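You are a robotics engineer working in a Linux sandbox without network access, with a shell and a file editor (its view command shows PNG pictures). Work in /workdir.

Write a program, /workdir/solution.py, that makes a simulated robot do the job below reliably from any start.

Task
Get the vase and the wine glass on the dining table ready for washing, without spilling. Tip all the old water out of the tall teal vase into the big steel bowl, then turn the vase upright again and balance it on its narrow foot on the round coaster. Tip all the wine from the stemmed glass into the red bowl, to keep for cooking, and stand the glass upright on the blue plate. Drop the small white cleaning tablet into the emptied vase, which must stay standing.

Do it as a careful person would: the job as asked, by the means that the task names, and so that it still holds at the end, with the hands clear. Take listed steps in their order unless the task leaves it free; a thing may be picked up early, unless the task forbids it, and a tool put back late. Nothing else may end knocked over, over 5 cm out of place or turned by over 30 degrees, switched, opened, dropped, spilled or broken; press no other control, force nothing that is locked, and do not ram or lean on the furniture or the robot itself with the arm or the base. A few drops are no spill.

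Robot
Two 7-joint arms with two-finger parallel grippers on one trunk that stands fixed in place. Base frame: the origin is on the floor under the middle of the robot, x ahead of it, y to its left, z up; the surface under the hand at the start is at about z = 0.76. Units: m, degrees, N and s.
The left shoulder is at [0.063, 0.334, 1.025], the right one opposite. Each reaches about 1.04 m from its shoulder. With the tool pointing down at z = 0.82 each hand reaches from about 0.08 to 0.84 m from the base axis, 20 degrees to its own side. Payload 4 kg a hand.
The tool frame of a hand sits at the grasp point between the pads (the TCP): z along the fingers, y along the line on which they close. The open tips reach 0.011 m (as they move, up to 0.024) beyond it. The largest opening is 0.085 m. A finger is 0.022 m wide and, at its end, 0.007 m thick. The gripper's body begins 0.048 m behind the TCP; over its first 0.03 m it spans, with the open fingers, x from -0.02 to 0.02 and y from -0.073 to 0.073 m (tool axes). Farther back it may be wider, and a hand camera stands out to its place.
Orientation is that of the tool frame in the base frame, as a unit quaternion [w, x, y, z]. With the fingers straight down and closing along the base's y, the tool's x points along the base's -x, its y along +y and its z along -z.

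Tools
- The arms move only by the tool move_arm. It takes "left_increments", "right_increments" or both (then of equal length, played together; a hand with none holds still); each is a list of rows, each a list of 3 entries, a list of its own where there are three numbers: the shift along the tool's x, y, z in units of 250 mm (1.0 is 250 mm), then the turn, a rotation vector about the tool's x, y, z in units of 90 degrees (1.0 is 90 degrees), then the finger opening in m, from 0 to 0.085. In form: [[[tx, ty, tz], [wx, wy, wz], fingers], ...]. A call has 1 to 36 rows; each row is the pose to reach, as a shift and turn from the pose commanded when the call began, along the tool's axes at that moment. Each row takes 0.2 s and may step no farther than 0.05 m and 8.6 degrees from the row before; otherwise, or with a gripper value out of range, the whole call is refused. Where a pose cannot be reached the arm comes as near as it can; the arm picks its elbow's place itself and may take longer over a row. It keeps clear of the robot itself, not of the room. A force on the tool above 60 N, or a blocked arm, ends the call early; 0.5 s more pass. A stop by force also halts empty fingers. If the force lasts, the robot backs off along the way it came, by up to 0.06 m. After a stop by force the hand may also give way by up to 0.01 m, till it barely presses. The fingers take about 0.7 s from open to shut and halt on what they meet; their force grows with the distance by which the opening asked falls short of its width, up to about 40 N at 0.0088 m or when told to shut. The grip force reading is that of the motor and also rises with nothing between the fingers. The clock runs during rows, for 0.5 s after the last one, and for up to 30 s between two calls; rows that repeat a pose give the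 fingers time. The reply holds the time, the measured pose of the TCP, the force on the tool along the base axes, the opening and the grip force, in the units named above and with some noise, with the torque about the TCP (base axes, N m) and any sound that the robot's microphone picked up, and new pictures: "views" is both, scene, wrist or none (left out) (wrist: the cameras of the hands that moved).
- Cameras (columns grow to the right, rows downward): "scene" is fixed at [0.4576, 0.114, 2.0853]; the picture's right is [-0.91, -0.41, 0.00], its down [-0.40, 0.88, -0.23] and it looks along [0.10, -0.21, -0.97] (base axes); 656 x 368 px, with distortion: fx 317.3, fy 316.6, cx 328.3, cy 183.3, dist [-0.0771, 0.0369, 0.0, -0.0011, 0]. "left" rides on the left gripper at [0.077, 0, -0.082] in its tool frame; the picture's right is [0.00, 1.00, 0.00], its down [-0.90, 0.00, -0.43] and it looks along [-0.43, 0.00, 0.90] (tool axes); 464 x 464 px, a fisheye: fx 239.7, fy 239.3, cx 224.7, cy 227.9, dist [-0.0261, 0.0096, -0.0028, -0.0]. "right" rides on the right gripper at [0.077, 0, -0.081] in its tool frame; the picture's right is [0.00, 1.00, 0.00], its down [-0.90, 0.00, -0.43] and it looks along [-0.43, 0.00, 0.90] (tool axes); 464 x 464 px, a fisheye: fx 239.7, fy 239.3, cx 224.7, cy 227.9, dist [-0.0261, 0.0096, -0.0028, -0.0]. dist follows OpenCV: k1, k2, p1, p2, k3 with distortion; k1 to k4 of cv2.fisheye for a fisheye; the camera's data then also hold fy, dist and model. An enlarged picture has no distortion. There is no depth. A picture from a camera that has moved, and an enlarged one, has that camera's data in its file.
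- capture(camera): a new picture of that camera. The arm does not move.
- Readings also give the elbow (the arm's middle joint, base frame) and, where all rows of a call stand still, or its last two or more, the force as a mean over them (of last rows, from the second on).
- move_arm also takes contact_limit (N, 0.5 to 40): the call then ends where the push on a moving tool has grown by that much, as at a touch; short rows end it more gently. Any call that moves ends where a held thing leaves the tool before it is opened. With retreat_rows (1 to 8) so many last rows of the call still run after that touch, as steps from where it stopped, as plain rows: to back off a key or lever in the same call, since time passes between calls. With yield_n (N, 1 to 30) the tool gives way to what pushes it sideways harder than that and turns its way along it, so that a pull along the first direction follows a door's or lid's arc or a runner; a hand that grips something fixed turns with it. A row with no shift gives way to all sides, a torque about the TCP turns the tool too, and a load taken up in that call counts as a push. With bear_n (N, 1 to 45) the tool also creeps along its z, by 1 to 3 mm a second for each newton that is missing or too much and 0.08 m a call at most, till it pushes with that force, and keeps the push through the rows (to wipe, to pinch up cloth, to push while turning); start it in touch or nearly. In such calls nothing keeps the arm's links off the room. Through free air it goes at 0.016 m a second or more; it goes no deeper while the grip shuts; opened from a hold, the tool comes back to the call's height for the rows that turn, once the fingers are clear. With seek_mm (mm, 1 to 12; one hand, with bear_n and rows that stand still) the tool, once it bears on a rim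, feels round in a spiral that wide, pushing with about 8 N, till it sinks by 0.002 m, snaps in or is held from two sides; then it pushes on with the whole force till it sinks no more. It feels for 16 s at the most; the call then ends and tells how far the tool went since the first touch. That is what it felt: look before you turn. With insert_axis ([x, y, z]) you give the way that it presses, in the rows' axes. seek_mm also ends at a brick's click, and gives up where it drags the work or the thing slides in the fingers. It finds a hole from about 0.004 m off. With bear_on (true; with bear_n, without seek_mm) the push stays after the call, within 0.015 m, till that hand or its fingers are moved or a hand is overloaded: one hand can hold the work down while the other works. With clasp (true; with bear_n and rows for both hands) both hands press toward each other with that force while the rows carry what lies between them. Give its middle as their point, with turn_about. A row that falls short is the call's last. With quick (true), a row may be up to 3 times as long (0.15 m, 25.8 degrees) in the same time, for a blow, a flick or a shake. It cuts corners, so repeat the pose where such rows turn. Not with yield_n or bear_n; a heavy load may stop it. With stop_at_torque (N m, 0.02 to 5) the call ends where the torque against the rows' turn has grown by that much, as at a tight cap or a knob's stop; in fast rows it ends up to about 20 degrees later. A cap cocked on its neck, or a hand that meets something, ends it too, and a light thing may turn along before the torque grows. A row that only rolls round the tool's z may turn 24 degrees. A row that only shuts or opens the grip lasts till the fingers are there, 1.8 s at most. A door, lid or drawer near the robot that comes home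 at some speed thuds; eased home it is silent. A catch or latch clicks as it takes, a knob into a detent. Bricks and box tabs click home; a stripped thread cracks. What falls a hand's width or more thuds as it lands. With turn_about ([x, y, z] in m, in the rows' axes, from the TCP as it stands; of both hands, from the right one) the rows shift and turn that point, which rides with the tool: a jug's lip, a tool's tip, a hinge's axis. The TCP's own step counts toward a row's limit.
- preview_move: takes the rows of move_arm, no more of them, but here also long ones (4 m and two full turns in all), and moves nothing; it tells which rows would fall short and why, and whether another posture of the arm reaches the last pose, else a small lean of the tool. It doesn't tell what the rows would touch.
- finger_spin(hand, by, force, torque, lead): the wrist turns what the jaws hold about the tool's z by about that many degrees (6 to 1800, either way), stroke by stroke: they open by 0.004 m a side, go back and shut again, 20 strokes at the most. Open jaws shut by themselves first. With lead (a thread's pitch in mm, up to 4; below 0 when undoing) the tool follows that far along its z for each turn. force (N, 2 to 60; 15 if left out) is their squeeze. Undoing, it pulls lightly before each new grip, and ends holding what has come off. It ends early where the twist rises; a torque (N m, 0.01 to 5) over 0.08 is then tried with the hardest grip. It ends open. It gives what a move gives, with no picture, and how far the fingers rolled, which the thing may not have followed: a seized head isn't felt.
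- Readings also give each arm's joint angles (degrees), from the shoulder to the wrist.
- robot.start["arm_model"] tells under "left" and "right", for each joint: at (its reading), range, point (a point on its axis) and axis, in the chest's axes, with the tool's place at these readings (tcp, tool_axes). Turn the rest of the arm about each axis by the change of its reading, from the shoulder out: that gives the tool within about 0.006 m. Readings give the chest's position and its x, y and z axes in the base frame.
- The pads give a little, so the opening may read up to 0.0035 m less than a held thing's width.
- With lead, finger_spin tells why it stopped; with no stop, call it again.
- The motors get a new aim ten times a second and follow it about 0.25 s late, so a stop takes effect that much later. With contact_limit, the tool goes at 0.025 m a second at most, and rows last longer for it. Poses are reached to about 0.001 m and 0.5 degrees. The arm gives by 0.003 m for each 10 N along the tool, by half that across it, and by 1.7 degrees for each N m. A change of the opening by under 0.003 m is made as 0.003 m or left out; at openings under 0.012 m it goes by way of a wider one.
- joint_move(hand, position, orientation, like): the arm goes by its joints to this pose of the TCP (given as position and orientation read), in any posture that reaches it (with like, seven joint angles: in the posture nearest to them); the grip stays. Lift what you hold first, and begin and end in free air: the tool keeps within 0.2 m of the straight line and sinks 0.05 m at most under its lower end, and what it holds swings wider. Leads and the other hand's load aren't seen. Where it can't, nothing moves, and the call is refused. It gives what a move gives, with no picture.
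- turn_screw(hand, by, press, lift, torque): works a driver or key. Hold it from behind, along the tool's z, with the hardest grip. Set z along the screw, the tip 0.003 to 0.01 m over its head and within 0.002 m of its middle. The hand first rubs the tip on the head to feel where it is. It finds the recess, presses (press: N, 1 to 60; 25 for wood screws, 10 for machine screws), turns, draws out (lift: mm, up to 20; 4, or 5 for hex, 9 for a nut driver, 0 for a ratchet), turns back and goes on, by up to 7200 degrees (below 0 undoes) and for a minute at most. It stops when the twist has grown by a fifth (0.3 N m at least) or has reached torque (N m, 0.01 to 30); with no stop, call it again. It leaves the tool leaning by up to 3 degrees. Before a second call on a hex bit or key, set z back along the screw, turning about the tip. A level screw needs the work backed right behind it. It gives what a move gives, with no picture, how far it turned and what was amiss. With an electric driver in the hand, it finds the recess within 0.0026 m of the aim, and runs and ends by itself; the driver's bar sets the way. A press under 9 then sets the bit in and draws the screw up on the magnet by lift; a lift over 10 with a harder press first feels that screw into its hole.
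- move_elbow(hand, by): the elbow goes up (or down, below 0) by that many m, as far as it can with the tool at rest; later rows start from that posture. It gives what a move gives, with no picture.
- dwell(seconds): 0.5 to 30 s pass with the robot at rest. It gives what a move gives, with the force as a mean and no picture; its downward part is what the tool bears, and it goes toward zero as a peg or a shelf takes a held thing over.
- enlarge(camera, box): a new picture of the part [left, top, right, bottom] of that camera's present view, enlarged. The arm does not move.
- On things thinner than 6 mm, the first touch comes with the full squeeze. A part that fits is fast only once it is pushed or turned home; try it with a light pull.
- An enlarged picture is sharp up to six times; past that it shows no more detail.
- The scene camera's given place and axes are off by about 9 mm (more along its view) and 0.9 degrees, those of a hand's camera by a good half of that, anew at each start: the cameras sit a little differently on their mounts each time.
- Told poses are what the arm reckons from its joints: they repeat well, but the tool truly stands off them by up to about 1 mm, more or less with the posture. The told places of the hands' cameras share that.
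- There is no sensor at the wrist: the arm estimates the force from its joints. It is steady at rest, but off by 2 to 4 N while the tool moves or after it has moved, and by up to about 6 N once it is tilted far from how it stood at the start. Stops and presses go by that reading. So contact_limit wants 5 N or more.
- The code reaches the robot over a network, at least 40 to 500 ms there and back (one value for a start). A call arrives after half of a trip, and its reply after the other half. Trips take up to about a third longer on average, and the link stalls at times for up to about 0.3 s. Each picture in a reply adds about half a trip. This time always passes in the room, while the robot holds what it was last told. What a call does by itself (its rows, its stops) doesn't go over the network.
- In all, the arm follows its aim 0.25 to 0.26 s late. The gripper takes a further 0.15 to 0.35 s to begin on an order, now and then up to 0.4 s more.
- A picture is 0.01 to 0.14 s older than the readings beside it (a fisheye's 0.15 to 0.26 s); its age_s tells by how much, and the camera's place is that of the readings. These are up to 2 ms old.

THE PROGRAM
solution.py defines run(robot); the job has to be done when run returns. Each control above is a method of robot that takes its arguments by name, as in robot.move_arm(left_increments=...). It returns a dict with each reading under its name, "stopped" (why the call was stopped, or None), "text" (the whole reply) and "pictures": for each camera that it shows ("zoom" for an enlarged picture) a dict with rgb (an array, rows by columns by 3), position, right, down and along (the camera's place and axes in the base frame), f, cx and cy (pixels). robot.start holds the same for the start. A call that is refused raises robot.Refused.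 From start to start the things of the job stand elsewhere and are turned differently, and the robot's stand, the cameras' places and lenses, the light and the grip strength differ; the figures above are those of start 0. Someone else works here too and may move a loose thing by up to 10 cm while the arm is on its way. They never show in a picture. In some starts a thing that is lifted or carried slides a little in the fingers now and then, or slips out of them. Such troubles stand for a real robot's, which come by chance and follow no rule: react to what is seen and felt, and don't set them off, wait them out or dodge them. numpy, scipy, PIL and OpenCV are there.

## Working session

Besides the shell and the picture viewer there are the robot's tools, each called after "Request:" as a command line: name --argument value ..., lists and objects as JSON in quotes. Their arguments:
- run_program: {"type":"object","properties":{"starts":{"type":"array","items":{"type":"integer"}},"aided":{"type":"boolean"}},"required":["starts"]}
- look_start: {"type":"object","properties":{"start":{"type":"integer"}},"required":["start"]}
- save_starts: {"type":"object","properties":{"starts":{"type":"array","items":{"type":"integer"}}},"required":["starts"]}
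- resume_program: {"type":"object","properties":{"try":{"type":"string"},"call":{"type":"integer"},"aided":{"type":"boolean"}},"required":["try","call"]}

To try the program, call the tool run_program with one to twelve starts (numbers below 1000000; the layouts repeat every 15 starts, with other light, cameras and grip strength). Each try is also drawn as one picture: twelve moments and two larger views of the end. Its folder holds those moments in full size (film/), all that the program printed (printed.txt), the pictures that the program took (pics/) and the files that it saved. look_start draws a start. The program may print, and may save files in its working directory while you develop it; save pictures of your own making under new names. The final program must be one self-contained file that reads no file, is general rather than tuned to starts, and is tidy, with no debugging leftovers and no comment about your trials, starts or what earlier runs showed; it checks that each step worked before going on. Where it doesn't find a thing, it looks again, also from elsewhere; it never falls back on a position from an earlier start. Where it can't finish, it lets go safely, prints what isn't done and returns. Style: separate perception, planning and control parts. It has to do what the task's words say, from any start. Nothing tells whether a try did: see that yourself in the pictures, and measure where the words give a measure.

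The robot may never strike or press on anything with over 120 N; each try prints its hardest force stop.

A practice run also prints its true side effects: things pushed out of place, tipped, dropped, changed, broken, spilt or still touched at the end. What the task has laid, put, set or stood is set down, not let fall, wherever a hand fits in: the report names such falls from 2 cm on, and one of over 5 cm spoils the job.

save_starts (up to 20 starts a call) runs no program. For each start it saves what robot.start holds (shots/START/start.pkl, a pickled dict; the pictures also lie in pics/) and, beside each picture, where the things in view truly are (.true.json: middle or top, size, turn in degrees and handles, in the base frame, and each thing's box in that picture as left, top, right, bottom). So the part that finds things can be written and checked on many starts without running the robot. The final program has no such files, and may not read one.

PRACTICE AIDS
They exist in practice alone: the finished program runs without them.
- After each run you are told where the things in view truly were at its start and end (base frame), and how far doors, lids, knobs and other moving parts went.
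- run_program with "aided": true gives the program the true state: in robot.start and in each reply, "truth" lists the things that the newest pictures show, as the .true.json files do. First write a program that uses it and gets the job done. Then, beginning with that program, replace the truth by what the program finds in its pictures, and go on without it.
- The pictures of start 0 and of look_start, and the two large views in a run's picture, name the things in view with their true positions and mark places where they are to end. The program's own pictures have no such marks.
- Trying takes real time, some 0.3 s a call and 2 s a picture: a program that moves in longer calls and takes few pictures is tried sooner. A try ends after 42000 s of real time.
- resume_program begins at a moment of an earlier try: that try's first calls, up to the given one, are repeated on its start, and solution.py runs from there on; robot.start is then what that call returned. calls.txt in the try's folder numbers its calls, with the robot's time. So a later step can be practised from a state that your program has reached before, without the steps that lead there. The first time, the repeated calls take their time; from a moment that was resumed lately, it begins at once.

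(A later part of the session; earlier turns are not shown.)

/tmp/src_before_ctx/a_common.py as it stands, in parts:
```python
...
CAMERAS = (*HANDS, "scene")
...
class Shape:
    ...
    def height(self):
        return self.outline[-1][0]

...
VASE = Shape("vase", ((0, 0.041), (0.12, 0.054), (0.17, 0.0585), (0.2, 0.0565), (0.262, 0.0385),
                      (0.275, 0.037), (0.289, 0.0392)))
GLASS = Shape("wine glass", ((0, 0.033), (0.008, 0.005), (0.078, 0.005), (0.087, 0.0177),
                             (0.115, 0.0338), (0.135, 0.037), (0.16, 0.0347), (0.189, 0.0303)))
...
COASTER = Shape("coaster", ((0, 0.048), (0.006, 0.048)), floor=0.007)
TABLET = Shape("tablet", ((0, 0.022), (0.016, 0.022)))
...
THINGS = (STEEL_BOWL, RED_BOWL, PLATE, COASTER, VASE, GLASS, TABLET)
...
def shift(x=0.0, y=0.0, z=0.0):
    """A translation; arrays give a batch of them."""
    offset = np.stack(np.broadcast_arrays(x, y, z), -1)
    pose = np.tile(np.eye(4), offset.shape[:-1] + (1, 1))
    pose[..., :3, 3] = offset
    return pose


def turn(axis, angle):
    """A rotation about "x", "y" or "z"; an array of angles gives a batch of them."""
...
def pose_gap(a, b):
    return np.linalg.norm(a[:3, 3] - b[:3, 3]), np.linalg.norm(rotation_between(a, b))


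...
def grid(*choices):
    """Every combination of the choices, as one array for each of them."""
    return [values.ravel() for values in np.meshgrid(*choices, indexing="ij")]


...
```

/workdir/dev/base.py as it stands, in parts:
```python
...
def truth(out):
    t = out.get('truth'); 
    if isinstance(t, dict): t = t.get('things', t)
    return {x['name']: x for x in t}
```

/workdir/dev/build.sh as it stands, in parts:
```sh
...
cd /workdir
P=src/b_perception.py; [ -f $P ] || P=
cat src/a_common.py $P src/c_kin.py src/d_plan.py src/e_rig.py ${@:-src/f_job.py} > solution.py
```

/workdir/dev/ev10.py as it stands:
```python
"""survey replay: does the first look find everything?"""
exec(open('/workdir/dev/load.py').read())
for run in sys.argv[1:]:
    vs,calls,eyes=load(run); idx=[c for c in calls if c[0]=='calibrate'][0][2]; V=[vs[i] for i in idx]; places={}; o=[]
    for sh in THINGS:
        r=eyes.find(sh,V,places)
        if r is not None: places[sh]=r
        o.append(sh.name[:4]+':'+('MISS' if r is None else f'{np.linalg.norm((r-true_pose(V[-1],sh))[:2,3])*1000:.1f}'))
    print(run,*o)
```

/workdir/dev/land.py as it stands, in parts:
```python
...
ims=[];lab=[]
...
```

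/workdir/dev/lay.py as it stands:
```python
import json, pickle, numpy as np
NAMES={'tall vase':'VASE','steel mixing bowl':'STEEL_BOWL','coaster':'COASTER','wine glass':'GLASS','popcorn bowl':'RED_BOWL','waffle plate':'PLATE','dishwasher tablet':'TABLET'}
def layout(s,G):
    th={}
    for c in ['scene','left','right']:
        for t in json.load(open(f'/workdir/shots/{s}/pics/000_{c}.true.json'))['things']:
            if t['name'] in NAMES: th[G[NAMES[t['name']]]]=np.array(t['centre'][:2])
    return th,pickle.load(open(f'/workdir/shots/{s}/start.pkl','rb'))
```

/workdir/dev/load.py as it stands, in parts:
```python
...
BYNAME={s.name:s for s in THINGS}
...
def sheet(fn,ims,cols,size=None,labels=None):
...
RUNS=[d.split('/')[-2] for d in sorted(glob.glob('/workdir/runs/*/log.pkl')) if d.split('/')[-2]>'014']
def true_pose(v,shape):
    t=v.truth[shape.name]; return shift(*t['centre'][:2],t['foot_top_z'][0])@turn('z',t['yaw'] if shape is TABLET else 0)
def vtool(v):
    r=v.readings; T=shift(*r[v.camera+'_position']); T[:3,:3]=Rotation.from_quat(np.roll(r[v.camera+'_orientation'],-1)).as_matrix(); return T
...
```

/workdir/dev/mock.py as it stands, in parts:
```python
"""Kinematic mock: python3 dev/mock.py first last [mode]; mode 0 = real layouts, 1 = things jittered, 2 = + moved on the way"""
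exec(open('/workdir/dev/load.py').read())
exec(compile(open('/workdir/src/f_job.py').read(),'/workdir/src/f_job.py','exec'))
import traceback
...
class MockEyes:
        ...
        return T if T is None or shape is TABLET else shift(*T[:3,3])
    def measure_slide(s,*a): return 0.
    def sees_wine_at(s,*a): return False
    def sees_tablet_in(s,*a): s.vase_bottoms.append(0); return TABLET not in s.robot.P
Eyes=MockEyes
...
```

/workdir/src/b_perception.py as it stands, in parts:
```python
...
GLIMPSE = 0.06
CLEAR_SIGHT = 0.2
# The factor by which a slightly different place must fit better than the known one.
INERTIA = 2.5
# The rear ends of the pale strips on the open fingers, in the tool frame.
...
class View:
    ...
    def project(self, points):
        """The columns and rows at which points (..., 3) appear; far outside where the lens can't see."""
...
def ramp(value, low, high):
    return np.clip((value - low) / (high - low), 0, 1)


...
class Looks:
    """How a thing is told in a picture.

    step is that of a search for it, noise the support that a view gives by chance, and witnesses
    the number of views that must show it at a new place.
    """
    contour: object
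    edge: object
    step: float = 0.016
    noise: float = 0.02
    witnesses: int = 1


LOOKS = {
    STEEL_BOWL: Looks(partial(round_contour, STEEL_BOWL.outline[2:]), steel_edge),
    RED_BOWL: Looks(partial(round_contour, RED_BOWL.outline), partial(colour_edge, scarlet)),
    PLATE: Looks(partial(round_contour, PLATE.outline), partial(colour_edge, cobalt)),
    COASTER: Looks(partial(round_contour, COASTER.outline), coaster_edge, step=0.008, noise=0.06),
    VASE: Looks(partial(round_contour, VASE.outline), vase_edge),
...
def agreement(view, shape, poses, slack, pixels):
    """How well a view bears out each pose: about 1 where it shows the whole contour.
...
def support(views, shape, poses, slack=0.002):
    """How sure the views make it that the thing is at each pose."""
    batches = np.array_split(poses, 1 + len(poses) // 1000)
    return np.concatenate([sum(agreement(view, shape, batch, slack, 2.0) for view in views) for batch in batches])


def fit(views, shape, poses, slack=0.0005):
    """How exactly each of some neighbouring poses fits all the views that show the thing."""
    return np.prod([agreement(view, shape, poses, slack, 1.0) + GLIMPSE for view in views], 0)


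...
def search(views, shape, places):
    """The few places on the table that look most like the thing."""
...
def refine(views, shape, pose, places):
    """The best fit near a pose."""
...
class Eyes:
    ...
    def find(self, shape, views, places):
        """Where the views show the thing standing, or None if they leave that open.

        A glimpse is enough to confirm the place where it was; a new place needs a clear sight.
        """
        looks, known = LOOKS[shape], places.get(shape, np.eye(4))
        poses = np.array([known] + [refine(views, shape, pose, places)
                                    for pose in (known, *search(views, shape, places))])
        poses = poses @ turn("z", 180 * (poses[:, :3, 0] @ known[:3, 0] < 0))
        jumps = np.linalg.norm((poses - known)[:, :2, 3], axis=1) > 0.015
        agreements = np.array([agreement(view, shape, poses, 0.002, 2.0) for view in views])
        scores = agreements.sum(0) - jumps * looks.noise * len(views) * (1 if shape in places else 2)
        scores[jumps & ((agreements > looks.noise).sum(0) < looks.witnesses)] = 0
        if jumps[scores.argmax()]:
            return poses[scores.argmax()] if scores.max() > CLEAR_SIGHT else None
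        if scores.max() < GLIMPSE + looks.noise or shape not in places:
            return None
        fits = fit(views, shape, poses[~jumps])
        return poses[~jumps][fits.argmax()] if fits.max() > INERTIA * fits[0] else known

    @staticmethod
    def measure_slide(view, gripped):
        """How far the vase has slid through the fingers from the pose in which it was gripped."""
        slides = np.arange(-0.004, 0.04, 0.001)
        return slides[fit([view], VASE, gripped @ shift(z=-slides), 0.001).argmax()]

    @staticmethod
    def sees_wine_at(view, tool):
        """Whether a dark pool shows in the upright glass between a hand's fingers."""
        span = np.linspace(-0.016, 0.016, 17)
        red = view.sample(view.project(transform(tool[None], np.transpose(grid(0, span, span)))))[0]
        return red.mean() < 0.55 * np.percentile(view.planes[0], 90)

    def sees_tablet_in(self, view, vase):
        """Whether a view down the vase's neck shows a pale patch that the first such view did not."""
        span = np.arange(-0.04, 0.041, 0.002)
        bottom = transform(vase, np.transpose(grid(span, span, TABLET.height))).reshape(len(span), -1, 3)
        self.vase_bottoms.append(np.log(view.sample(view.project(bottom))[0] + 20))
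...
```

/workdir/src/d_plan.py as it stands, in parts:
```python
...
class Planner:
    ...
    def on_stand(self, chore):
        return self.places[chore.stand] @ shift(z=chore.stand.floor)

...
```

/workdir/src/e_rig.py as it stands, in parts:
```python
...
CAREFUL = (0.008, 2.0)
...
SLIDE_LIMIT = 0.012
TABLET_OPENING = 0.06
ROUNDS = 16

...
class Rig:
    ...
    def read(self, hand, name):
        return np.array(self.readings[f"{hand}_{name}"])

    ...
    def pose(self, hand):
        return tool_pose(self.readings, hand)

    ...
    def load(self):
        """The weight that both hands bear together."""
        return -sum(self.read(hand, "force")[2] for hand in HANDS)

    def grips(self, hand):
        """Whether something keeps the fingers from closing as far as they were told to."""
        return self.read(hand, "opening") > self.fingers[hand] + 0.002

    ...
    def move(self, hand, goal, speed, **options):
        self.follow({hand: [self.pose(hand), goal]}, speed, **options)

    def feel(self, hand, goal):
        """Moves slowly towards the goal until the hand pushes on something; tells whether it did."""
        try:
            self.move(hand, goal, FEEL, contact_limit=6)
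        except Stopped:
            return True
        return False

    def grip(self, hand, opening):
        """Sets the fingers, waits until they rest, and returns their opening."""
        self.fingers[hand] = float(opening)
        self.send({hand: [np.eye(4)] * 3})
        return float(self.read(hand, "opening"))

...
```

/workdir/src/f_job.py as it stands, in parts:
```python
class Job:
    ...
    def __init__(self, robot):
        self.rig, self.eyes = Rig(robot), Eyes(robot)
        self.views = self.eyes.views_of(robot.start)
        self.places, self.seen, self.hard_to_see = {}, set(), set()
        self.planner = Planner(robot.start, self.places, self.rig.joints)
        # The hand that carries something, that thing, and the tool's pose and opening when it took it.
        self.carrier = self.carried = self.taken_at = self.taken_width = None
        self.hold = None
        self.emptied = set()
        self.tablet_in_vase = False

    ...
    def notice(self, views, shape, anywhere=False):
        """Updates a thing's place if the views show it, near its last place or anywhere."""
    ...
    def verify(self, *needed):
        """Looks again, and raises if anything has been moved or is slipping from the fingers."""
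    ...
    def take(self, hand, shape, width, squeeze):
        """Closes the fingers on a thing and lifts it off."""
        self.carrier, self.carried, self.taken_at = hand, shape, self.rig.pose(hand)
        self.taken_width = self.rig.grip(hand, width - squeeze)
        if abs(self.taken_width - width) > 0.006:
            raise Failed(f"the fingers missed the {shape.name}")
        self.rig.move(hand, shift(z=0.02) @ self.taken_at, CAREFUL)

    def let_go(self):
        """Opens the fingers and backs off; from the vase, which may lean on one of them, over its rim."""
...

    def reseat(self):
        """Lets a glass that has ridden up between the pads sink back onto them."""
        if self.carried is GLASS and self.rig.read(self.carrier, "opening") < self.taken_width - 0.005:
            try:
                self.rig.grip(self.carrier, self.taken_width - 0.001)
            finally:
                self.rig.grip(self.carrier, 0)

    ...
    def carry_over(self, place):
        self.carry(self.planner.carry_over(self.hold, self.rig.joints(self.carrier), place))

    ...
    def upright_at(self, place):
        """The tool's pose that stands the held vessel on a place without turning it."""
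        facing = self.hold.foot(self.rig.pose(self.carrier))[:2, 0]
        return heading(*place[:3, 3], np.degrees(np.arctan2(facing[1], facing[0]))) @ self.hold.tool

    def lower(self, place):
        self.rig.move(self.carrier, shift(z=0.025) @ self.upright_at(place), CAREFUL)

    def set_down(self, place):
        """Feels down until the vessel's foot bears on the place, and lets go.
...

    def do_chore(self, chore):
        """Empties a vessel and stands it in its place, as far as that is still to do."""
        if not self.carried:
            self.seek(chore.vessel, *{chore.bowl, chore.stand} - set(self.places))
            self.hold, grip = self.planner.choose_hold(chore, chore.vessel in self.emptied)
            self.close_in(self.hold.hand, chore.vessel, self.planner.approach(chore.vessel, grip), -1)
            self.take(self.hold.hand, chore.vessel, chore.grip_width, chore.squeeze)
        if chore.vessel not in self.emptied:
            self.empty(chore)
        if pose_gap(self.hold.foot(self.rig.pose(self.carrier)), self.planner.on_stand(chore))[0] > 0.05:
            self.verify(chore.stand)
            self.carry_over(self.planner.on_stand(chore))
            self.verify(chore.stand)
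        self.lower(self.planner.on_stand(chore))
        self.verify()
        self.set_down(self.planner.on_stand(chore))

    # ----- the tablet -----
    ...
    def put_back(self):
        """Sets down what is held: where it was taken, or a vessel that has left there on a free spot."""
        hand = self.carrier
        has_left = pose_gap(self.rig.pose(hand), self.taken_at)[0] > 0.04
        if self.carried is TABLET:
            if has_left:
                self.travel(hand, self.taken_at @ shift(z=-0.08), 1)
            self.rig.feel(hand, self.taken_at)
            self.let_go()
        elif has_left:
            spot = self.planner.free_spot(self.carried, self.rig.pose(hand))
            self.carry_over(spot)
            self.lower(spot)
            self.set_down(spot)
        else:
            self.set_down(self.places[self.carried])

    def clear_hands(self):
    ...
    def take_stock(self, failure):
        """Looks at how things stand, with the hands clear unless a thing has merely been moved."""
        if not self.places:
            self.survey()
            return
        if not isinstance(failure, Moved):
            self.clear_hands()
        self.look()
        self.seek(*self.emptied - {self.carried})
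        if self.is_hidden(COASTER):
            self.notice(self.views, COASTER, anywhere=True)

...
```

```bash
cd /workdir && cat dev/overlay.py; cat > /tmp/c.py <<'E'
exec(open('/workdir/dev/overlay.py').read())
vs,calls,eyes=load('030_start26'); F=shift(.479,-.184,.76); T=shift(.672,-.252,.76); ims=[];lab=[]
for P,idx in ((F,(5,6,7,44,45,46)),(T,(5,6,7,35,36,37))):
    for i in idx:
        v=vs[i]; c,r=v.project(P[None,:3,3]); c,r=int(c[0]),int(r[0]); im=np.pad(v.rgb,((1100,1100),(1100,1100),(0,0)))[1100+r-45:1100+r+45,1100+c-45:1100+c+45]
        ims.append(im); lab.append(f'{i} {v.camera} {agreement(v,COASTER,P[None],.002,2.)[0]:.2f}')
sheet('/tmp/o.png',ims,6,260,lab)
E
python3 /tmp/c.py
```

```text
exec(open('/workdir/dev/load.py').read())
def crop(v,shape,pose,size=400,pad=1.25):
    """undistorted virtual pinhole crop looking at the thing; returns image and projector"""
    eye=v.pose[:3,3]; c=(pose@shift(z=shape.height/2))[:3,3]; f=c-eye; d=np.linalg.norm(f); f/=d
    r=np.cross(f,pose[:3,2]); r/=np.linalg.norm(r); dn=np.cross(f,r)
    R=pad*max(shape.widest,shape.height/2*abs(dn@pose[:3,2])+shape.widest*abs(f@pose[:3,2]))
    a=np.linspace(-R,R,size)
    im=v.colours(c+a[None,:,None]*r+a[:,None,None]*dn)
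    def proj(p):
        q=p-eye; s=d/(q@f); return np.stack([(q@r*s+R),(q@dn*s+R)],-1)/(2*R)*(size-1)
    return np.ascontiguousarray(np.nan_to_num(im).clip(0,255).astype(np.uint8)),proj
def draw(v,shape,pose,size=400,pad=1.25,col=(0,255,0),im=None,proj=None):
    if im is None: im,proj=crop(v,shape,pose,size,pad)
    m=np.zeros(im.shape[:2],np.uint8); a=np.linspace(0,2*np.pi,60)
    if shape is TABLET:
        P=proj(transform(pose,[(x*.018,y*.013,z) for z in(0,.016) for x,y in((1,1),(1,-1),(-1,-1),(-1,1))])).astype(np.int32)
        cv2.polylines(im,[cv2.convexHull(P)],True,col,1); return im
    for h in np.linspace(0,shape.height,200):
        P=proj(transform(pose,np.column_stack([shape.radius(h)*np.cos(a),shape.radius(h)*np.sin(a),0*a+h])))
        cv2.fillPoly(m,[P.round().astype(np.int32)],1)
    for c in cv2.findContours(m,cv2.RETR_EXTERNAL,cv2.CHAIN_APPROX_NONE)[0]:
        for p in c[::4,0]: im[p[1],p[0]]=col
    for p in P.round().astype(int): cv2.circle(im,tuple(int(x) for x in p),0,col,-1)
    return im
```

View /tmp/o.png

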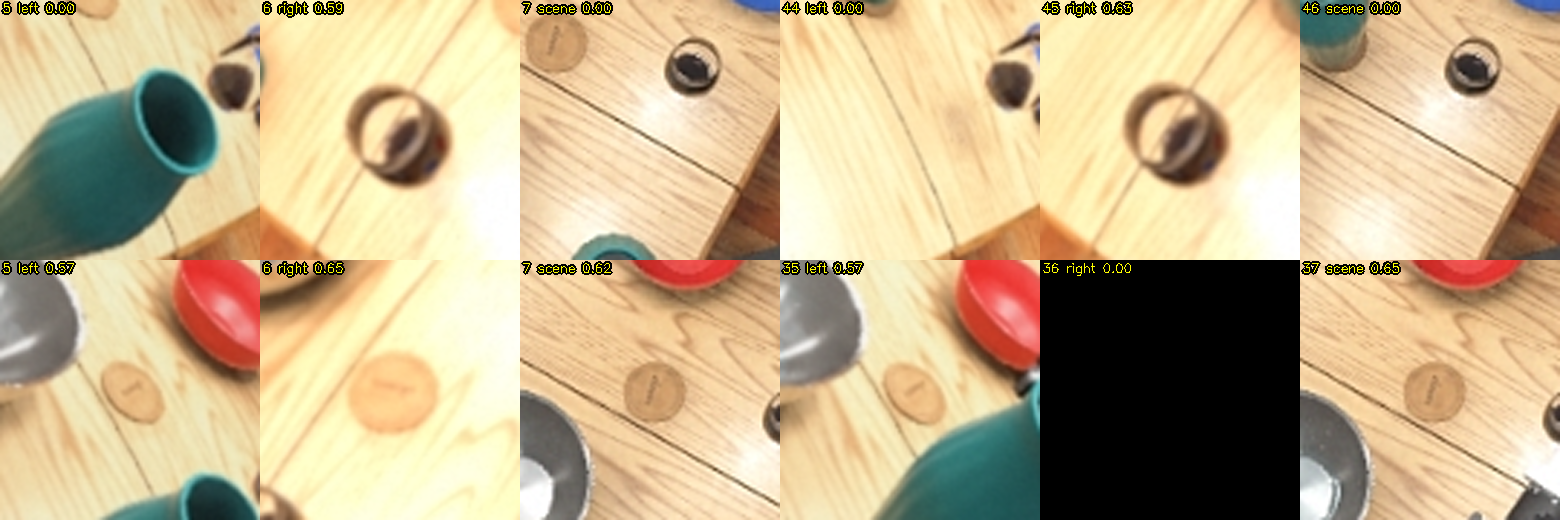

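```bash
cd /workdir && cat > dev/ev11.py <<'E'
"""sway of the held vase's foot"""
exec(open('/workdir/dev/load.py').read())
def measure(views,foot,gh,slack,dz=(0,)):
    roll,pitch,z=grid(*[np.arange(-8,8.1,.5)]*2,dz)
    poses=foot@shift(z=gh)@turn('x',roll)@turn('y',pitch)@shift(z=z-gh)
    return poses[fit(views,VASE,poses,slack).argmax()][:2,3]
for run in sys.argv[1:]:
    vs,calls,eyes=load(run); o=[]
    for kind,name,idx,g,r in calls:
        if kind!='slide': continue
        v=vs[idx[0]]; T=vtool(v); i0=idx[0]-CAMERAS.index(v.camera); c=np.array(v.truth['vase']['centre'])
        if not(1.06<T[2,3]<1.09) or v.truth['vase']['tilt']>20: continue
        foot=g@shift(z=-r); top=(g@shift(z=.274))[:3,3]; tf=(c+(c-top)/np.linalg.norm(c-top)*.145)[:2]; B=T[:2,1:3]*1000
        o.append(f"{run} {v.readings['time']:.0f} slide {r*1000:.0f}/{(np.linalg.norm(c-top)-.129)*1000:.0f} sway {((tf-foot[:2,3])@B).round()} err "+' '.join(str(((measure(vs[i0:i0+3],foot,.274+r,*a)-tf)@B).round()) for a in ((.001,),(.002,),(.001,(-.003,0,.003)))))
    print(*o,sep='\n')
E
export OMP_NUM_THREADS=1 OPENBLAS_NUM_THREADS=1; time (ls runs | awk '$1>"025" && $1!~/^02[67]/' | xargs -P2 -n1 python3 dev/ev11.py)
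```

```text
025_start11 158 slide 8/6 sway [ 2. -1.] err [3. 6.] [5. 8.] [3. 6.]
025_start20 142 slide 0/0 sway [-3.  4.] err [ 0. -1.] [ 0. -1.] [ 0. -1.]
028_start14 173 slide 3/3 sway [2. 2.] err [-2. -2.] [-4.  0.] [-2. -2.]
025_start9 68 slide -1/2 sway [ 5. 22.] err [-3. -5.] [-1. -8.] [-3. -5.]
025_start9 88 slide -1/1 sway [ 6. 22.] err [ 2. -7.] [ 2. -7.] [ 2. -7.]
025_start9 142 slide 0/2 sway [ 3. 17.] err [-1. -6.] [-3. -8.] [-1. -6.]
028_start15 69 slide -1/0 sway [-2.  2.] err [2. 0.] [ 2. -2.] [2. 0.]
028_start15 83 slide -1/0 sway [-0.  3.] err [ 3. -5.] [ 0. -5.] [ 3. -5.]
028_start15 89 slide -1/0 sway [-1.  3.] err [ 3. -1.] [1. 4.] [ 3. -1.]
028_start15 140 slide -1/0 sway [-2.  0.] err [-0. -0.] [-0. -0.] [-0. -0.]
028_start15 150 slide 0/1 sway [-1.  0.] err [ 1. -0.] [-1. -0.] [ 1. -0.]
028_start16 76 slide 0/0 sway [ 0. -0.] err [-0.  0.] [-0.  0.] [-0.  0.]
028_start16 90 slide 0/1 sway [ 1. -0.] err [-3. -2.] [-1.  3.] [-3. -2.]
028_start16 97 slide 0/1 sway [ 1. -0.] err [-1.  0.] [-1.  3.] [-1.  0.]
028_start16 148 slide 0/0 sway [-1. -6.] err [ 1. -1.] [1. 1.] [ 1. -1.]
028_start16 159 slide 0/0 sway [-0. -6.] err [ 0. -1.] [ 0. -1.] [ 0. -1.]
029_start17 161 slide -1/-0 sway [-2. -1.] err [-3.  3.] [-3.  3.] [-3.  3.]
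029_start18 86 slide 0/0 sway [-1.  1.] err [ 1. -1.] [-1. -1.] [ 1. -1.]
029_start18 102 slide -1/0 sway [-2.  1.] err [-3. -4.] [-3. -4.] [-3. -4.]
029_start18 111 slide -1/0 sway [-2.  1.] err [-1. -4.] [-5. -1.] [-1. -4.]
029_start18 168 slide 0/-1 sway [-0. -3.] err [0. 1.] [ 0. -2.] [0. 1.]
029_start18 181 slide 0/0 sway [ 1. -4.] err [2. 2.] [-1. -0.] [2. 2.]
029_start19 70 slide 1/1 sway [-2.  1.] err [-2.  2.] [0. 2.] [-2.  2.]
029_start19 85 slide 1/1 sway [-2.  1.] err [0. 7.] [2. 2.] [0. 7.]
029_start19 92 slide 1/1 sway [-3.  1.] err [3. 4.] [3. 4.] [3. 4.]
029_start19 146 slide 0/-0 sway [-7.  0.] err [-1. -0.] [-1.  4.] [-1. -0.]
029_start19 164 slide 7/7 sway [-5. -3.] err [-3.  0.] [-3.  0.] [-3.  0.]
029_start21 156 slide -1/-0 sway [1. 1.] err [-1. -1.] [1. 4.] [-1. -1.]
029_start27 158 slide -1/0 sway [-1. -4.] err [3. 1.] [3. 1.] [3. 1.]
029_start22 177 slide 8/7 sway [-8. -4.] err [3. 4.] [3. 4.] [3. 4.]
029_start22 233 slide -1/-0 sway [-0.  1.] err [0. 4.] [0. 4.] [0. 4.]
030_start22 177 slide 5/4 sway [-4. -7.] err [2. 3.] [2. 3.] [2. 3.]
030_start19 71 slide -1/-1 sway [-1.  4.] err [ 1. -1.] [ 1. -1.] [ 1. -1.]
030_start19 86 slide -1/-1 sway [1. 4.] err [2. 3.] [2. 3.] [2. 3.]
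030_start19 93 slide -1/-1 sway [1. 4.] err [ 9. -7.] [ 9. -7.] [ 9. -7.]
030_start19 145 slide 0/-0 sway [-6.  1.] err [ 1. -4.] [ 3. -6.] [ 1. -4.]
030_start19 164 slide 6/8 sway [-1. 19.] err [-4. -5.] [-1. -2.] [-4. -5.]
030_start19 235 slide 0/-0 sway [-4. -2.] err [7. 4.] [7. 6.] [7. 4.]
030_start23 168 slide 0/0 sway [-3. -4.] err [-1. -1.] [-1. -1.] [-1. -1.]
030_start24 67 slide 0/0 sway [-0. -5.] err [3. 5.] [3. 3.] [3. 5.]
030_start24 80 slide 0/-1 sway [-1. -5.] err [5. 0.] [ 5. -9.] [5. 0.]
030_start24 87 slide -1/-1 sway [-1. -5.] err [5. 3.] [5. 3.] [5. 3.]
030_start24 139 slide 0/0 sway [ 0. -8.] err [2. 3.] [2. 3.] [2. 3.]
030_start26 160 slide 1/2 sway [-3. 12.] err [ 1. -0.] [6. 7.] [ 1. -0.]
030_start26 214 slide -1/1 sway [-0. 21.] err [  5. -11.] [-2. -6.] [  5. -11.]
030_start26 305 slide 0/0 sway [-1. -3.] err [1. 5.] [1. 5.] [1. 5.]
030_start26 366 slide -1/1 sway [-2. 16.] err [ 5. -9.] [-5. -1.] [ 5. -9.]
030_start26 412 slide -1/-1 sway [0. 3.] err [-3.  5.] [-5. 16.] [-3.  5.]
030_start26 427 slide -1/-0 sway [-2.  0.] err [2. 2.] [-1.  2.] [2. 2.]
030_start26 431 slide -1/-0 sway [0. 1.] err [-0.  4.] [-3.  4.] [-0.  4.]
030_start26 434 slide -1/0 sway [-0. -1.] err [0. 3.] [ 0. -2.] [0. 3.]
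030_start26 497 slide -1/0 sway [-1. -2.] err [4. 2.] [-3.  4.] [4. 2.]
030_start26 544 slide 0/0 sway [-1.  2.] err [3. 3.] [-6. 10.] [3. 3.]
030_start26 558 slide 2/1 sway [  1. -14.] err [ 3. 14.] [ 1. 19.] [ 3. 14.]
030_start26 619 slide 0/0 sway [-1. -1.] err [3. 9.] [-6. 13.] [3. 9.]
030_start28 64 slide -2/0 sway [1. 4.] err [-4. -2.] [-1.  5.] [-4. -2.]
030_start28 78 slide -2/0 sway [1. 4.] err [ 6. -2.] [ 8. -4.] [ 6. -2.]
030_start28 84 slide -2/0 sway [1. 5.] err [1. 4.] [6. 4.] [1. 4.]
030_start28 135 slide 2/2 sway [-5. -6.] err [0. 4.] [0. 9.] [0. 4.]
030_start28 152 slide 8/8 sway [-4. 14.] err [-6.  1.] [-4.  4.] [-6.  1.]
030_start28 207 slide -1/-0 sway [-1.  6.] err [ 3. -3.] [ 1. -8.] [ 3. -3.]
030_start29 175 slide -1/-0 sway [-1. -2.] err [1. 2.] [-1. -0.] [1. 2.]
030_start30 77 slide -1/-0 sway [0. 2.] err [-0.  0.] [-0.  0.] [-0.  0.]
030_start30 93 slide -1/-1 sway [0. 2.] err [-0. -5.] [ 5. -2.] [-0. -5.]
030_start30 101 slide -1/-0 sway [0. 2.] err [-0.  0.] [-0. -2.] [-0.  0.]
030_start30 157 slide 0/-0 sway [-3. -2.] err [1. 2.] [1. 2.] [1. 2.]
030_start30 170 slide -1/-0 sway [-1. -0.] err [-1.  5.] [-1.  5.] [-1.  5.]
real	0m26.094s
user	0m44.358s
sys	0m4.560s
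```

```bash
cd /workdir && python3 - <<'E'
p='src/f_job.py'; s=open(p).read()
def rep(a,b):
    global s
    assert s.count(a)==1,a
    s=s.replace(a,b)
rep('''        # The hand that carries something, that thing, and the tool's pose and opening when it took it.
        self.carrier = self.carried = self.taken_at = self.taken_width = None
''','''        # The hand that carries something, that thing, and the tool's pose when it took it.
        self.carrier = self.carried = self.taken_at = None
''')
rep('''        self.taken_width = self.rig.grip(hand, width - squeeze)
        if abs(self.taken_width - width) > 0.006:
''','''        if abs(self.rig.grip(hand, width - squeeze) - width) > 0.006:
''')
rep('''"opening") < self.taken_width - 0.005:''','''"opening") < GLASS_SEAT - 0.003:''')
rep('''self.taken_width - 0.001)''','''GLASS_SEAT)''')
old=s[s.index('    def lower(self, place):'):s.index('    def do_chore(self, chore):')]
rep(old,'''    def set_down(self, place, goal):
        """Feels down to the goal until the vessel's foot bears on the place, and lets go.

        A touch that comes too early only counts if it comes three times at the same height.
        """
        heights = [np.inf, np.inf]
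        while self.rig.grips(self.carrier) and self.rig.feel(self.carrier, shift(z=-0.016) @ goal):
            heights.append(self.rig.pose(self.carrier)[2, 3])
            if heights[-1] < goal[2, 3] + 0.004 or heights[-3] - heights[-1] < 0.002:
                break
        self.places[self.carried] = place
        self.let_go()

    def lower_onto(self, place):
        """Stands the vessel on a place below it, allowing for a vase that hangs askew."""
        goal = self.upright_at(place)
        self.rig.move(self.carrier, shift(z=0.025) @ goal, CAREFUL)
        self.verify()
        if self.carried is VASE:
            sway = self.eyes.measure_sway(self.views, self.hold.foot(self.rig.pose(self.carrier)))
            if np.linalg.norm(sway) > 0.006:
                goal = shift(*-sway) @ goal
                self.rig.move(self.carrier, shift(z=0.02) @ goal, CAREFUL)
        self.set_down(place, goal)

''')
rep('''        self.lower(self.planner.on_stand(chore))
        self.verify()
        self.set_down(self.planner.on_stand(chore))
''','''        self.lower_onto(self.planner.on_stand(chore))
''')
rep('''            self.lower(spot)
            self.set_down(spot)
        else:
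            self.set_down(self.places[self.carried])
''','''            self.rig.move(hand, shift(z=0.025) @ self.upright_at(spot), CAREFUL)
            self.set_down(spot, self.upright_at(spot))
        else:
            self.set_down(self.places[self.carried], self.upright_at(self.places[self.carried]))
''')
rep("self.notice(self.views, COASTER, anywhere=True)","self.notice(self.views, COASTER)")
open(p,'w').write(s)
E
sed -n '/def upright_at/,/def pick_tablet/p' src/f_job.py
```

```text
    def upright_at(self, place):
        """The tool's pose that stands the held vessel on a place without turning it."""
        facing = self.hold.foot(self.rig.pose(self.carrier))[:2, 0]
        return heading(*place[:3, 3], np.degrees(np.arctan2(facing[1], facing[0]))) @ self.hold.tool

    def set_down(self, place, goal):
        """Feels down to the goal until the vessel's foot bears on the place, and lets go.

        A touch that comes too early only counts if it comes three times at the same height.
        """
        heights = [np.inf, np.inf]
        while self.rig.grips(self.carrier) and self.rig.feel(self.carrier, shift(z=-0.016) @ goal):
            heights.append(self.rig.pose(self.carrier)[2, 3])
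            if heights[-1] < goal[2, 3] + 0.004 or heights[-3] - heights[-1] < 0.002:
                break
        self.places[self.carried] = place
        self.let_go()

    def lower_onto(self, place):
        """Stands the vessel on a place below it, allowing for a vase that hangs askew."""
        goal = self.upright_at(place)
        self.rig.move(self.carrier, shift(z=0.025) @ goal, CAREFUL)
        self.verify()
        if self.carried is VASE:
            sway = self.eyes.measure_sway(self.views, self.hold.foot(self.rig.pose(self.carrier)))
            if np.linalg.norm(sway) > 0.006:
                goal = shift(*-sway) @ goal
                self.rig.move(self.carrier, shift(z=0.02) @ goal, CAREFUL)
        self.set_down(place, goal)

    def do_chore(self, chore):
        """Empties a vessel and stands it in its place, as far as that is still to do."""
        if not self.carried:
            self.seek(chore.vessel, *{chore.bowl, chore.stand} - set(self.places))
            self.hold, grip = self.planner.choose_hold(chore, chore.vessel in self.emptied)
            self.close_in(self.hold.hand, chore.vessel, self.planner.approach(chore.vessel, grip), -1)
            self.take(self.hold.hand, chore.vessel, chore.grip_width, chore.squeeze)
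        if chore.vessel not in self.emptied:
            self.empty(chore)
        if pose_gap(self.hold.foot(self.rig.pose(self.carrier)), self.planner.on_stand(chore))[0] > 0.05:
            self.verify(chore.stand)
            self.carry_over(self.planner.on_stand(chore))
            self.verify(chore.stand)
        self.lower_onto(self.planner.on_stand(chore))

    # ----- the tablet -----

    def pick_tablet(self):
```

```bash
cd /workdir && python3 - <<'E'
p='src/f_job.py'; s=open(p).read()
def rep(a,b):
    global s
    assert s.count(a)==1,a
    s=s.replace(a,b)
old=s[s.index('    def set_down(self, place, goal):'):s.index('    def do_chore(self, chore):')]
rep(old,'''    def lower(self, place):
        self.rig.move(self.carrier, shift(z=0.025) @ self.upright_at(place), CAREFUL)

    def set_down(self, place):
        """Feels down until the vessel's foot bears on the place, and lets go.

        A touch that comes too early only counts if it comes three times at the same height.
        """
        goal, heights = self.upright_at(place), [np.inf, np.inf]
        while self.rig.grips(self.carrier) and self.rig.feel(self.carrier, shift(z=-0.016) @ goal):
            heights.append(self.rig.pose(self.carrier)[2, 3])
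            if heights[-1] < goal[2, 3] + 0.004 or heights[-3] - heights[-1] < 0.002:
                break
        self.places[self.carried] = place
        self.let_go()

    def stand(self, chore):
        """Puts the vessel on its stand, allowing for a vase that hangs askew."""
        if pose_gap(self.held_foot(), self.planner.on_stand(chore))[0] > 0.05:
            self.verify(chore.stand)
            self.carry_over(self.planner.on_stand(chore))
            self.verify(chore.stand)
        self.lower(self.planner.on_stand(chore))
        self.verify()
        aim = self.planner.on_stand(chore)
        if self.carried is VASE:
            aim = shift(*-self.eyes.measure_sway(self.views, self.held_foot())) @ aim
            self.lower(aim)
        self.set_down(aim)

''')
old=s[s.index('        if pose_gap(self.hold.foot(self.rig.pose(self.carrier)), self.planner.on_stand(chore))'):s.index('\n    # ----- the tablet')]
rep(old,'        self.stand(chore)\n')
rep('''            self.rig.move(hand, shift(z=0.025) @ self.upright_at(spot), CAREFUL)
            self.set_down(spot, self.upright_at(spot))
        else:
            self.set_down(self.places[self.carried], self.upright_at(self.places[self.carried]))
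''','''            self.lower(spot)
            self.set_down(spot)
        else:
            self.set_down(self.places[self.carried])
''')
s=s.replace("self.hold.foot(self.rig.pose(self.carrier))","self.held_foot()")
rep('''    def reseat(self):''','''    def held_foot(self):
        return self.hold.foot(self.rig.pose(self.carrier))

    def reseat(self):''')
open(p,'w').write(s)
p='src/e_rig.py'; s=open(p).read()
rep("TABLET_OPENING = 0.06\n","# An opening that bears the glass, well short of the width of its belly.\nGLASS_SEAT = 0.068\nTABLET_OPENING = 0.06\n")
open(p,'w').write(s)
p='src/b_perception.py'; s=open(p).read()
rep("step=0.008, noise=0.06),","step=0.008, noise=0.06, witnesses=2),")
rep('''    @staticmethod
    def sees_wine_at''','''    @staticmethod
    def measure_sway(views, plumb):
        """How far the hanging vase's foot is off the plumb line, if that is enough to be told."""
        roll, pitch = grid(*[np.arange(-7, 7.1, 0.5)] * 2)
        poses = plumb @ shift(z=VASE.height) @ turn("x", roll) @ turn("y", pitch) @ shift(z=-VASE.height)
        sway = (poses[fit(views, VASE, poses, 0.001).argmax()] - plumb)[:2, 3]
        return sway * ramp(np.linalg.norm(sway), 0.004, 0.008)

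    @staticmethod
    def sees_wine_at''')
open(p,'w').write(s)
p='dev/mock.py'; s=open(p).read()
rep("    def measure_slide(s,*a): return 0.\n","    def measure_slide(s,*a): return 0.\n    def measure_sway(s,*a): return np.zeros(2)\n")
open(p,'w').write(s)
E
dev/mk.sh 0 2 0
cat > dev/ev12.py <<'E'
"""false-positive margin: best wrong place, per look, with the rule of find() for a jump from a known place (ignoring the 14 cm limit)"""
exec(open('/workdir/dev/load.py').read())
for run in sys.argv[1:]:
    vs,calls,eyes=load(run); looks={}
    for kind,name,idx,before,r in calls:
        if kind=='find' and len(idx)==3: looks.setdefault(tuple(idx),before)
    out=[]
    for idx,before in list(looks.items())[::3]:
        V=[vs[i] for i in idx]
        for sh in THINGS:
            places={BYNAME[n]:p for n,p in before.items() if n!=sh.name}; tp=true_pose(V[-1],sh)
            P=np.array([refine(V,sh,p,places) for p in search(V,sh,places)]); d=np.linalg.norm((P-tp)[:,:2,3],axis=1)
            A=np.array([agreement(v,sh,P,.002,2.) for v in V]); L=LOOKS[sh]
            sc=(A.sum(0)-3*L.noise)*((A>L.noise).sum(0)>=L.witnesses)*(d>.03); b=sc.argmax()
            out.append((run,sh.name,idx,sc[b],A[:,b],d[b],P[b,:2,3],support(V,sh,tp[None])[0],tp[2,3]))
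    pickle.dump(out,open(f'/workdir/dev/cache/ev12_{run}.pkl','wb'))
E
export OMP_NUM_THREADS=1 OPENBLAS_NUM_THREADS=1; time (ls runs | awk '$1>"028"' | timeout 560 xargs -P2 -n1 python3 dev/ev12.py); ls dev/cache/ev12* | wc -l
```

```text
0 t 391 calls 104 pics 107 cpu 9 vase tilt 120 h 0.11/0.09/0.08 off 0.052 wine tilt 125 h 0.11/0.09/0.07 off 0.021 {} []
1 t 360 calls 99 pics 107 cpu 9 vase tilt 120 h 0.10/0.09/0.08 off 0.052 wine tilt 125 h 0.11/0.09/0.07 off 0.021 {} []
17
real	3m36.753s
user	6m49.427s
sys	0m3.586s
```

```bash
cd /workdir && cat > dev/ev12b.py <<'E'
exec(open('/workdir/dev/load.py').read())
R=[r for f in glob.glob('/workdir/dev/cache/ev12_*') for r in pickle.load(open(f,'rb'))]
for sh in THINGS:
    X=sorted([r for r in R if r[1]==sh.name and r[8]<.77],key=lambda r:-r[3]); s=np.array([r[3] for r in X])
    print(sh.name,len(X),'>.1:',(s>.1).sum(),'>.2:',(s>.2).sum())
    for r in X[:4]: print('    ',r[0],r[2],round(r[3],2),r[4],round(r[5],2),r[6],'true',round(r[7],2))
E
python3 dev/ev12b.py
```

```text
steel bowl 215 >.1: 1 >.2: 0
     030_start19 (26, 27, 28) 0.1 [0.163 0.    0.   ] 0.61 [ 0.867 -0.757] true 1.19
     030_start26 (116, 117, 118) 0.1 [0.    0.158 0.002] 0.14 [0.754 0.11 ] true 1.16
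     030_start26 (53, 54, 55) 0.1 [0.    0.154 0.003] 0.12 [0.782 0.095] true 0.99
     030_start26 (179, 180, 181) 0.08 [0.    0.142 0.001] 0.11 [0.764 0.081] true 1.06
red bowl 215 >.1: 0 >.2: 0
     029_start22 (90, 91, 92) 0.07 [0.041 0.041 0.046] 0.04 [ 0.795 -0.439] true 1.49
     030_start24 (53, 54, 55) 0.06 [0.1   0.    0.024] 0.05 [ 0.745 -0.385] true 1.03
     030_start24 (35, 36, 37) 0.06 [0.095 0.    0.026] 0.05 [ 0.745 -0.386] true 0.99
     030_start24 (17, 18, 19) 0.06 [0.097 0.    0.023] 0.05 [ 0.744 -0.385] true 1.0
blue plate 215 >.1: 3 >.2: 0
     030_start24 (17, 18, 19) 0.12 [0.165 0.    0.013] 0.05 [ 0.445 -0.456] true 0.69
     029_start27 (53, 54, 55) 0.1 [0.128 0.    0.035] 0.04 [ 0.479 -0.327] true 0.93
     029_start18 (53, 54, 55) 0.1 [0.16 0.   0.  ] 0.06 [ 0.472 -0.408] true 0.77
     030_start24 (8, 9, 10) 0.1 [0.131 0.    0.027] 0.05 [ 0.366 -0.442] true 1.05
coaster 215 >.1: 79 >.2: 19
     028_start14 (44, 45, 46) 0.37 [0.078 0.196 0.277] 0.87 [ 1.086 -0.747] true 0.07
     028_start15 (80, 81, 82) 0.34 [0.316 0.202 0.   ] 0.19 [ 0.606 -0.057] true 0.09
     028_start14 (80, 81, 82) 0.3 [0.054 0.132 0.291] 0.87 [ 1.086 -0.747] true 0.07
     030_start24 (101, 102, 103) 0.28 [0.29  0.156 0.013] 0.22 [ 0.61  -0.071] true 0.1
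vase 173 >.1: 54 >.2: 8
     030_start26 (44, 45, 46) 0.48 [0.45  0.001 0.089] 0.04 [ 0.694 -0.295] true 1.39
     030_start26 (170, 171, 172) 0.32 [0.343 0.    0.041] 0.05 [ 0.681 -0.3  ] true 1.39
     030_start19 (44, 45, 46) 0.28 [0.318 0.009 0.009] 0.04 [ 0.547 -0.167] true 1.52
     030_start23 (81, 82, 83) 0.24 [0.007 0.277 0.013] 0.03 [0.516 0.087] true 1.71
wine glass 182 >.1: 10 >.2: 2
     030_start24 (53, 54, 55) 0.37 [0.226 0.    0.322] 0.11 [ 0.444 -0.327] true 0.52
     028_start14 (53, 54, 55) 0.27 [0.13  0.    0.322] 0.19 [ 0.423 -0.419] true 0.44
     030_start26 (71, 72, 73) 0.2 [0.107 0.    0.271] 0.51 [ 0.305 -0.747] true 1.46
     029_start27 (53, 54, 55) 0.18 [0.168 0.    0.195] 0.19 [ 0.423 -0.351] true 1.06
tablet 195 >.1: 0 >.2: 0
     029_start18 (53, 54, 55) 0.0 [0.01  0.147 0.085] 0.56 [ 0.703 -0.229] true 1.92
     028_start16 (8, 9, 10) 0.0 [0.    0.676 0.77 ] 0.0 [0.431 0.183] true 1.44
     028_start16 (17, 18, 19) 0.0 [0.    0.679 1.   ] 0.0 [0.431 0.182] true 1.69
     028_start16 (26, 27, 28) 0.0 [0.    0.    0.984] 0.0 [0.43  0.182] true 0.99
```

```bash
cd /workdir && cat > /tmp/c.py <<'E'
exec(open('/workdir/dev/load.py').read())
R=[r for f in glob.glob('/workdir/dev/cache/ev12_*') for r in pickle.load(open(f,'rb'))]
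for sh in (COASTER,GLASS,TABLET):
    print(sh.name,'false second',np.sort([np.sort(r[4])[-2] for r in R if r[1]==sh.name and r[3]>.1 and r[8]<.77])[::-1][:12])
for run in [r for r in RUNS if r>'028' or r[:3] in('025','021')]:
    vs,calls,eyes=load(run)
    print(run,*[f"{sh.name[:4]} {np.sort([agreement(v,sh,true_pose(vs[7],sh)[None],.002,2.)[0] for v in vs[5:8]]).round(2)} {support(vs[:8],sh,true_pose(vs[7],sh)[None])[0]:.1f}".ljust(28) for sh in (COASTER,GLASS,TABLET)])
E
python3 /tmp/c.py
```

```text
coaster false second [0.202 0.196 0.183 0.162 0.157 0.156 0.153 0.152 0.15  0.149 0.147 0.146]
wine glass false second [0.226 0.168 0.151 0.132 0.13  0.115 0.114 0.107 0.095 0.067]
tablet false second []
021_start5 coas [0.87 0.88 0.94] 7.0    wine [0.27 0.36 0.8 ] 3.8    tabl [0.45 0.69 0.91] 6.3   
021_start8 coas [0.93 0.99 1.  ] 7.3    wine [0.69 0.76 0.77] 5.1    tabl [0.63 0.69 0.98] 7.0   
025_start11 coas [0.65 0.66 0.68] 5.1    wine [0.39 0.47 0.88] 5.2    tabl [0.26 0.74 0.82] 5.0   
025_start20 coas [0.84 0.9  0.95] 6.9    wine [0.4  0.79 0.82] 4.9    tabl [0.71 0.98 0.99] 7.5   
025_start9 coas [0.98 1.   1.  ] 7.9    wine [0.63 0.68 0.9 ] 5.9    tabl [0.   0.55 0.88] 6.1   
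028_start14 coas [0.31 0.94 0.99] 6.6    wine [0.46 0.71 0.73] 5.3    tabl [0.32 0.46 0.72] 4.6   
028_start15 coas [0.11 0.87 0.88] 6.0    wine [0.69 0.7  0.8 ] 5.7    tabl [0.05 0.56 0.83] 4.0   
028_start16 coas [0.89 1.   1.  ] 7.4    wine [0.63 0.65 0.8 ] 5.2    tabl [0.65 0.69 1.  ] 7.1   
029_start17 coas [0.6  0.61 0.83] 5.1    wine [0.21 0.61 0.7 ] 4.3    tabl [0.68 0.9  0.93] 5.7   
029_start18 coas [0.91 1.   1.  ] 7.6    wine [0.46 0.68 0.8 ] 5.1    tabl [0.   0.96 0.98] 5.1   
029_start19 coas [0.   0.98 1.  ] 6.3    wine [0.37 0.48 0.87] 4.5    tabl [0.   0.81 0.98] 5.0   
029_start21 coas [0.49 0.88 0.95] 6.7    wine [0.38 0.42 0.86] 4.9    tabl [0.5  0.52 0.97] 5.6   
029_start22 coas [0.58 0.79 0.86] 6.4    wine [0.39 0.51 0.87] 5.1    tabl [0.6  0.97 0.99] 7.1   
029_start27 coas [0.15 0.5  0.58] 3.8    wine [0.52 0.6  0.96] 5.6    tabl [0.48 0.94 1.  ] 6.7   
030_start19 coas [0.   0.98 1.  ] 6.3    wine [0.37 0.48 0.86] 4.5    tabl [0.   0.81 0.94] 4.9   
030_start22 coas [0.58 0.79 0.86] 6.4    wine [0.39 0.51 0.87] 5.1    tabl [0.6  0.97 0.99] 7.1   
030_start23 coas [0.95 0.98 1.  ] 7.6    wine [0.64 0.73 0.83] 5.0    tabl [0.46 0.68 0.83] 6.4   
030_start24 coas [0.99 0.99 1.  ] 7.9    wine [0.43 0.58 0.83] 5.1    tabl [0.06 0.55 0.6 ] 5.2   
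030_start26 coas [0.57 0.62 0.65] 4.9    wine [0.37 0.48 0.83] 4.8    tabl [0.29 0.58 0.6 ] 4.7   
030_start28 coas [0.24 0.45 0.73] 5.0    wine [0.49 0.51 0.85] 5.1    tabl [0.54 0.97 0.99] 5.8   
030_start29 coas [0.37 0.87 0.94] 6.3    wine [0.48 0.75 0.78] 5.2    tabl [0.3  0.55 0.72] 4.9   
030_start30 coas [0.11 0.82 0.91] 5.3    wine [0.63 0.71 0.81] 5.8    tabl [0.01 0.55 0.65] 3.7   
```

```bash
cd /workdir && python3 - <<'E'
p='src/b_perception.py'; s=open(p).read()
def rep(a,b):
    global s
    assert s.count(a)==1,a
    s=s.replace(a,b)
rep('''    step is that of a search for it, noise the support that a view gives by chance, and witnesses
    the number of views that must show it at a new place.
''','''    step is that of a search for it, and noise the support that a view gives by chance. A thing
    that has look-alikes must show well in two views to be found at a new place.
''')
rep("    witnesses: int = 1\n","    look_alikes: bool = False\n")
s=s.replace("witnesses=2","look_alikes=True")
rep('''        scores[jumps & ((agreements > looks.noise).sum(0) < looks.witnesses)] = 0
''','''        if looks.look_alikes:
            scores[jumps & ((agreements > WELL_SHOWN).sum(0) < 2)] = 0
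''')
rep("CLEAR_SIGHT = 0.2\n","CLEAR_SIGHT = 0.2\nWELL_SHOWN = 0.27\n")
open(p,'w').write(s)
E
export OMP_NUM_THREADS=1 OPENBLAS_NUM_THREADS=1; echo 029_start{17,27} 030_start{26,28,30} 021_start5 | xargs -P2 -n1 python3 dev/ev10.py; dev/build.sh src/f_job.py dev/log.py dev/notruth.py; dev/tr.sh 030_start28 330 372 | cut -c1-120;  grep 'find tablet' runs/030_start28/trace.txt | tail -9
```

```text
029_start17 stee:2.5 red :3.2 blue:2.5 coas:2.9 vase:1.7 wine:1.2 tabl:2.5
029_start27 stee:3.2 red :2.8 blue:2.0 coas:1.8 vase:0.8 wine:0.9 tabl:1.4
030_start28 stee:2.4 red :2.7 blue:2.7 coas:1.1 vase:1.3 wine:1.6 tabl:2.3
030_start26 stee:1.5 red :3.5 blue:3.2 coas:3.0 vase:0.6 wine:1.0 tabl:0.7
030_start30 stee:1.4 red :1.5 blue:3.2 coas:0.9 vase:0.2 wine:0.4 tabl:1.1
021_start5 stee:2.3 red :0.8 blue:5.4 coas:0.3 vase:0.6 wine:0.8 tabl:1.3
335.8 travel joint_move right [ 0.382 -0.071 1.18 ] op 0.0848 0.1 F[2.4 2 0 ]
337.4 reach right [ 0.383 -0.071 1.124] op 0.0848 0.0 F[-0.2 1.8 1.2]
339.4 pick_tablet left [0.42 0.41 1.29] op 0.0605 0.2 F[ 0.1 -1.9 1.6]
341.1 reach right [ 0.384 -0.071 1.18 ] op 0.0848 0.0 F[ 0.8 1.1 -0.9]
347.3 travel joint_move right [ 0.42 -0.49 1.29] op 0.0848 0.1 F[0.3 1.2 0.1]
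 !! joint_move joint_move was refused: it found no way there; nothing moved
347.3 travel joint_move left [0.42 0.41 1.29] op 0.0605 0.1 F[-0.4 -1 2.2]
350.8 travel joint_move left [0.716 0.478 1.48 ] op 0.0605 0.0 F[ 0.3 -3.1 4.5]
354.1 travel joint_move left [0.846 0.629 1.422] op 0.0605 0.2 F[ 2.1 -1.4 7.6]
360.0 travel joint_move left [0.646 0.269 1.056] op 0.0605 0.0 F[ 0 -0.5 -0.3]
363.2 reach left [0.637 0.27 0.866] op 0.0605 0.1 F[-0.8 -2.3 1.7]
367.0 close_in left [0.635 0.269 0.816] op 0.0605 0.1 F[-0.1 0.1 0.5]
370.5 close_in left [0.638 0.271 0.867] op 0.0605 0.1 F[-0.6 -1.5 -0.6]
   find tablet [99, 100, 101] [0.637 0.271 0.76 ] err [1.2 2.  0. ]
   find tablet [103, 104, 105] [0.637 0.271 0.76 ] err [1.2 2.  0. ]
   find tablet [106, 107, 108] [0.635 0.269 0.76 ] err [-0.9  0.3  0. ]
   find tablet [109, 110, 111] [0.584 0.273 0.76 ] err [-0.2  1.2  0. ]
   find tablet [112, 113, 114] [0.584 0.273 0.76 ] err [-0.2  1.2  0. ]
   find tablet [115, 116, 117] [0.584 0.273 0.76 ] err [-0.2  1.2  0. ]
   find tablet [118, 119, 120] [0.584 0.273 0.76 ] err [-0.2  1.2  0. ]
   find tablet [121, 122, 123] [0.584 0.273 0.76 ] err [-0.2  1.2  0. ]
   find tablet [124, 125, 126] [0.584 0.273 0.76 ] err [-0.2  1.2  0. ]
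```

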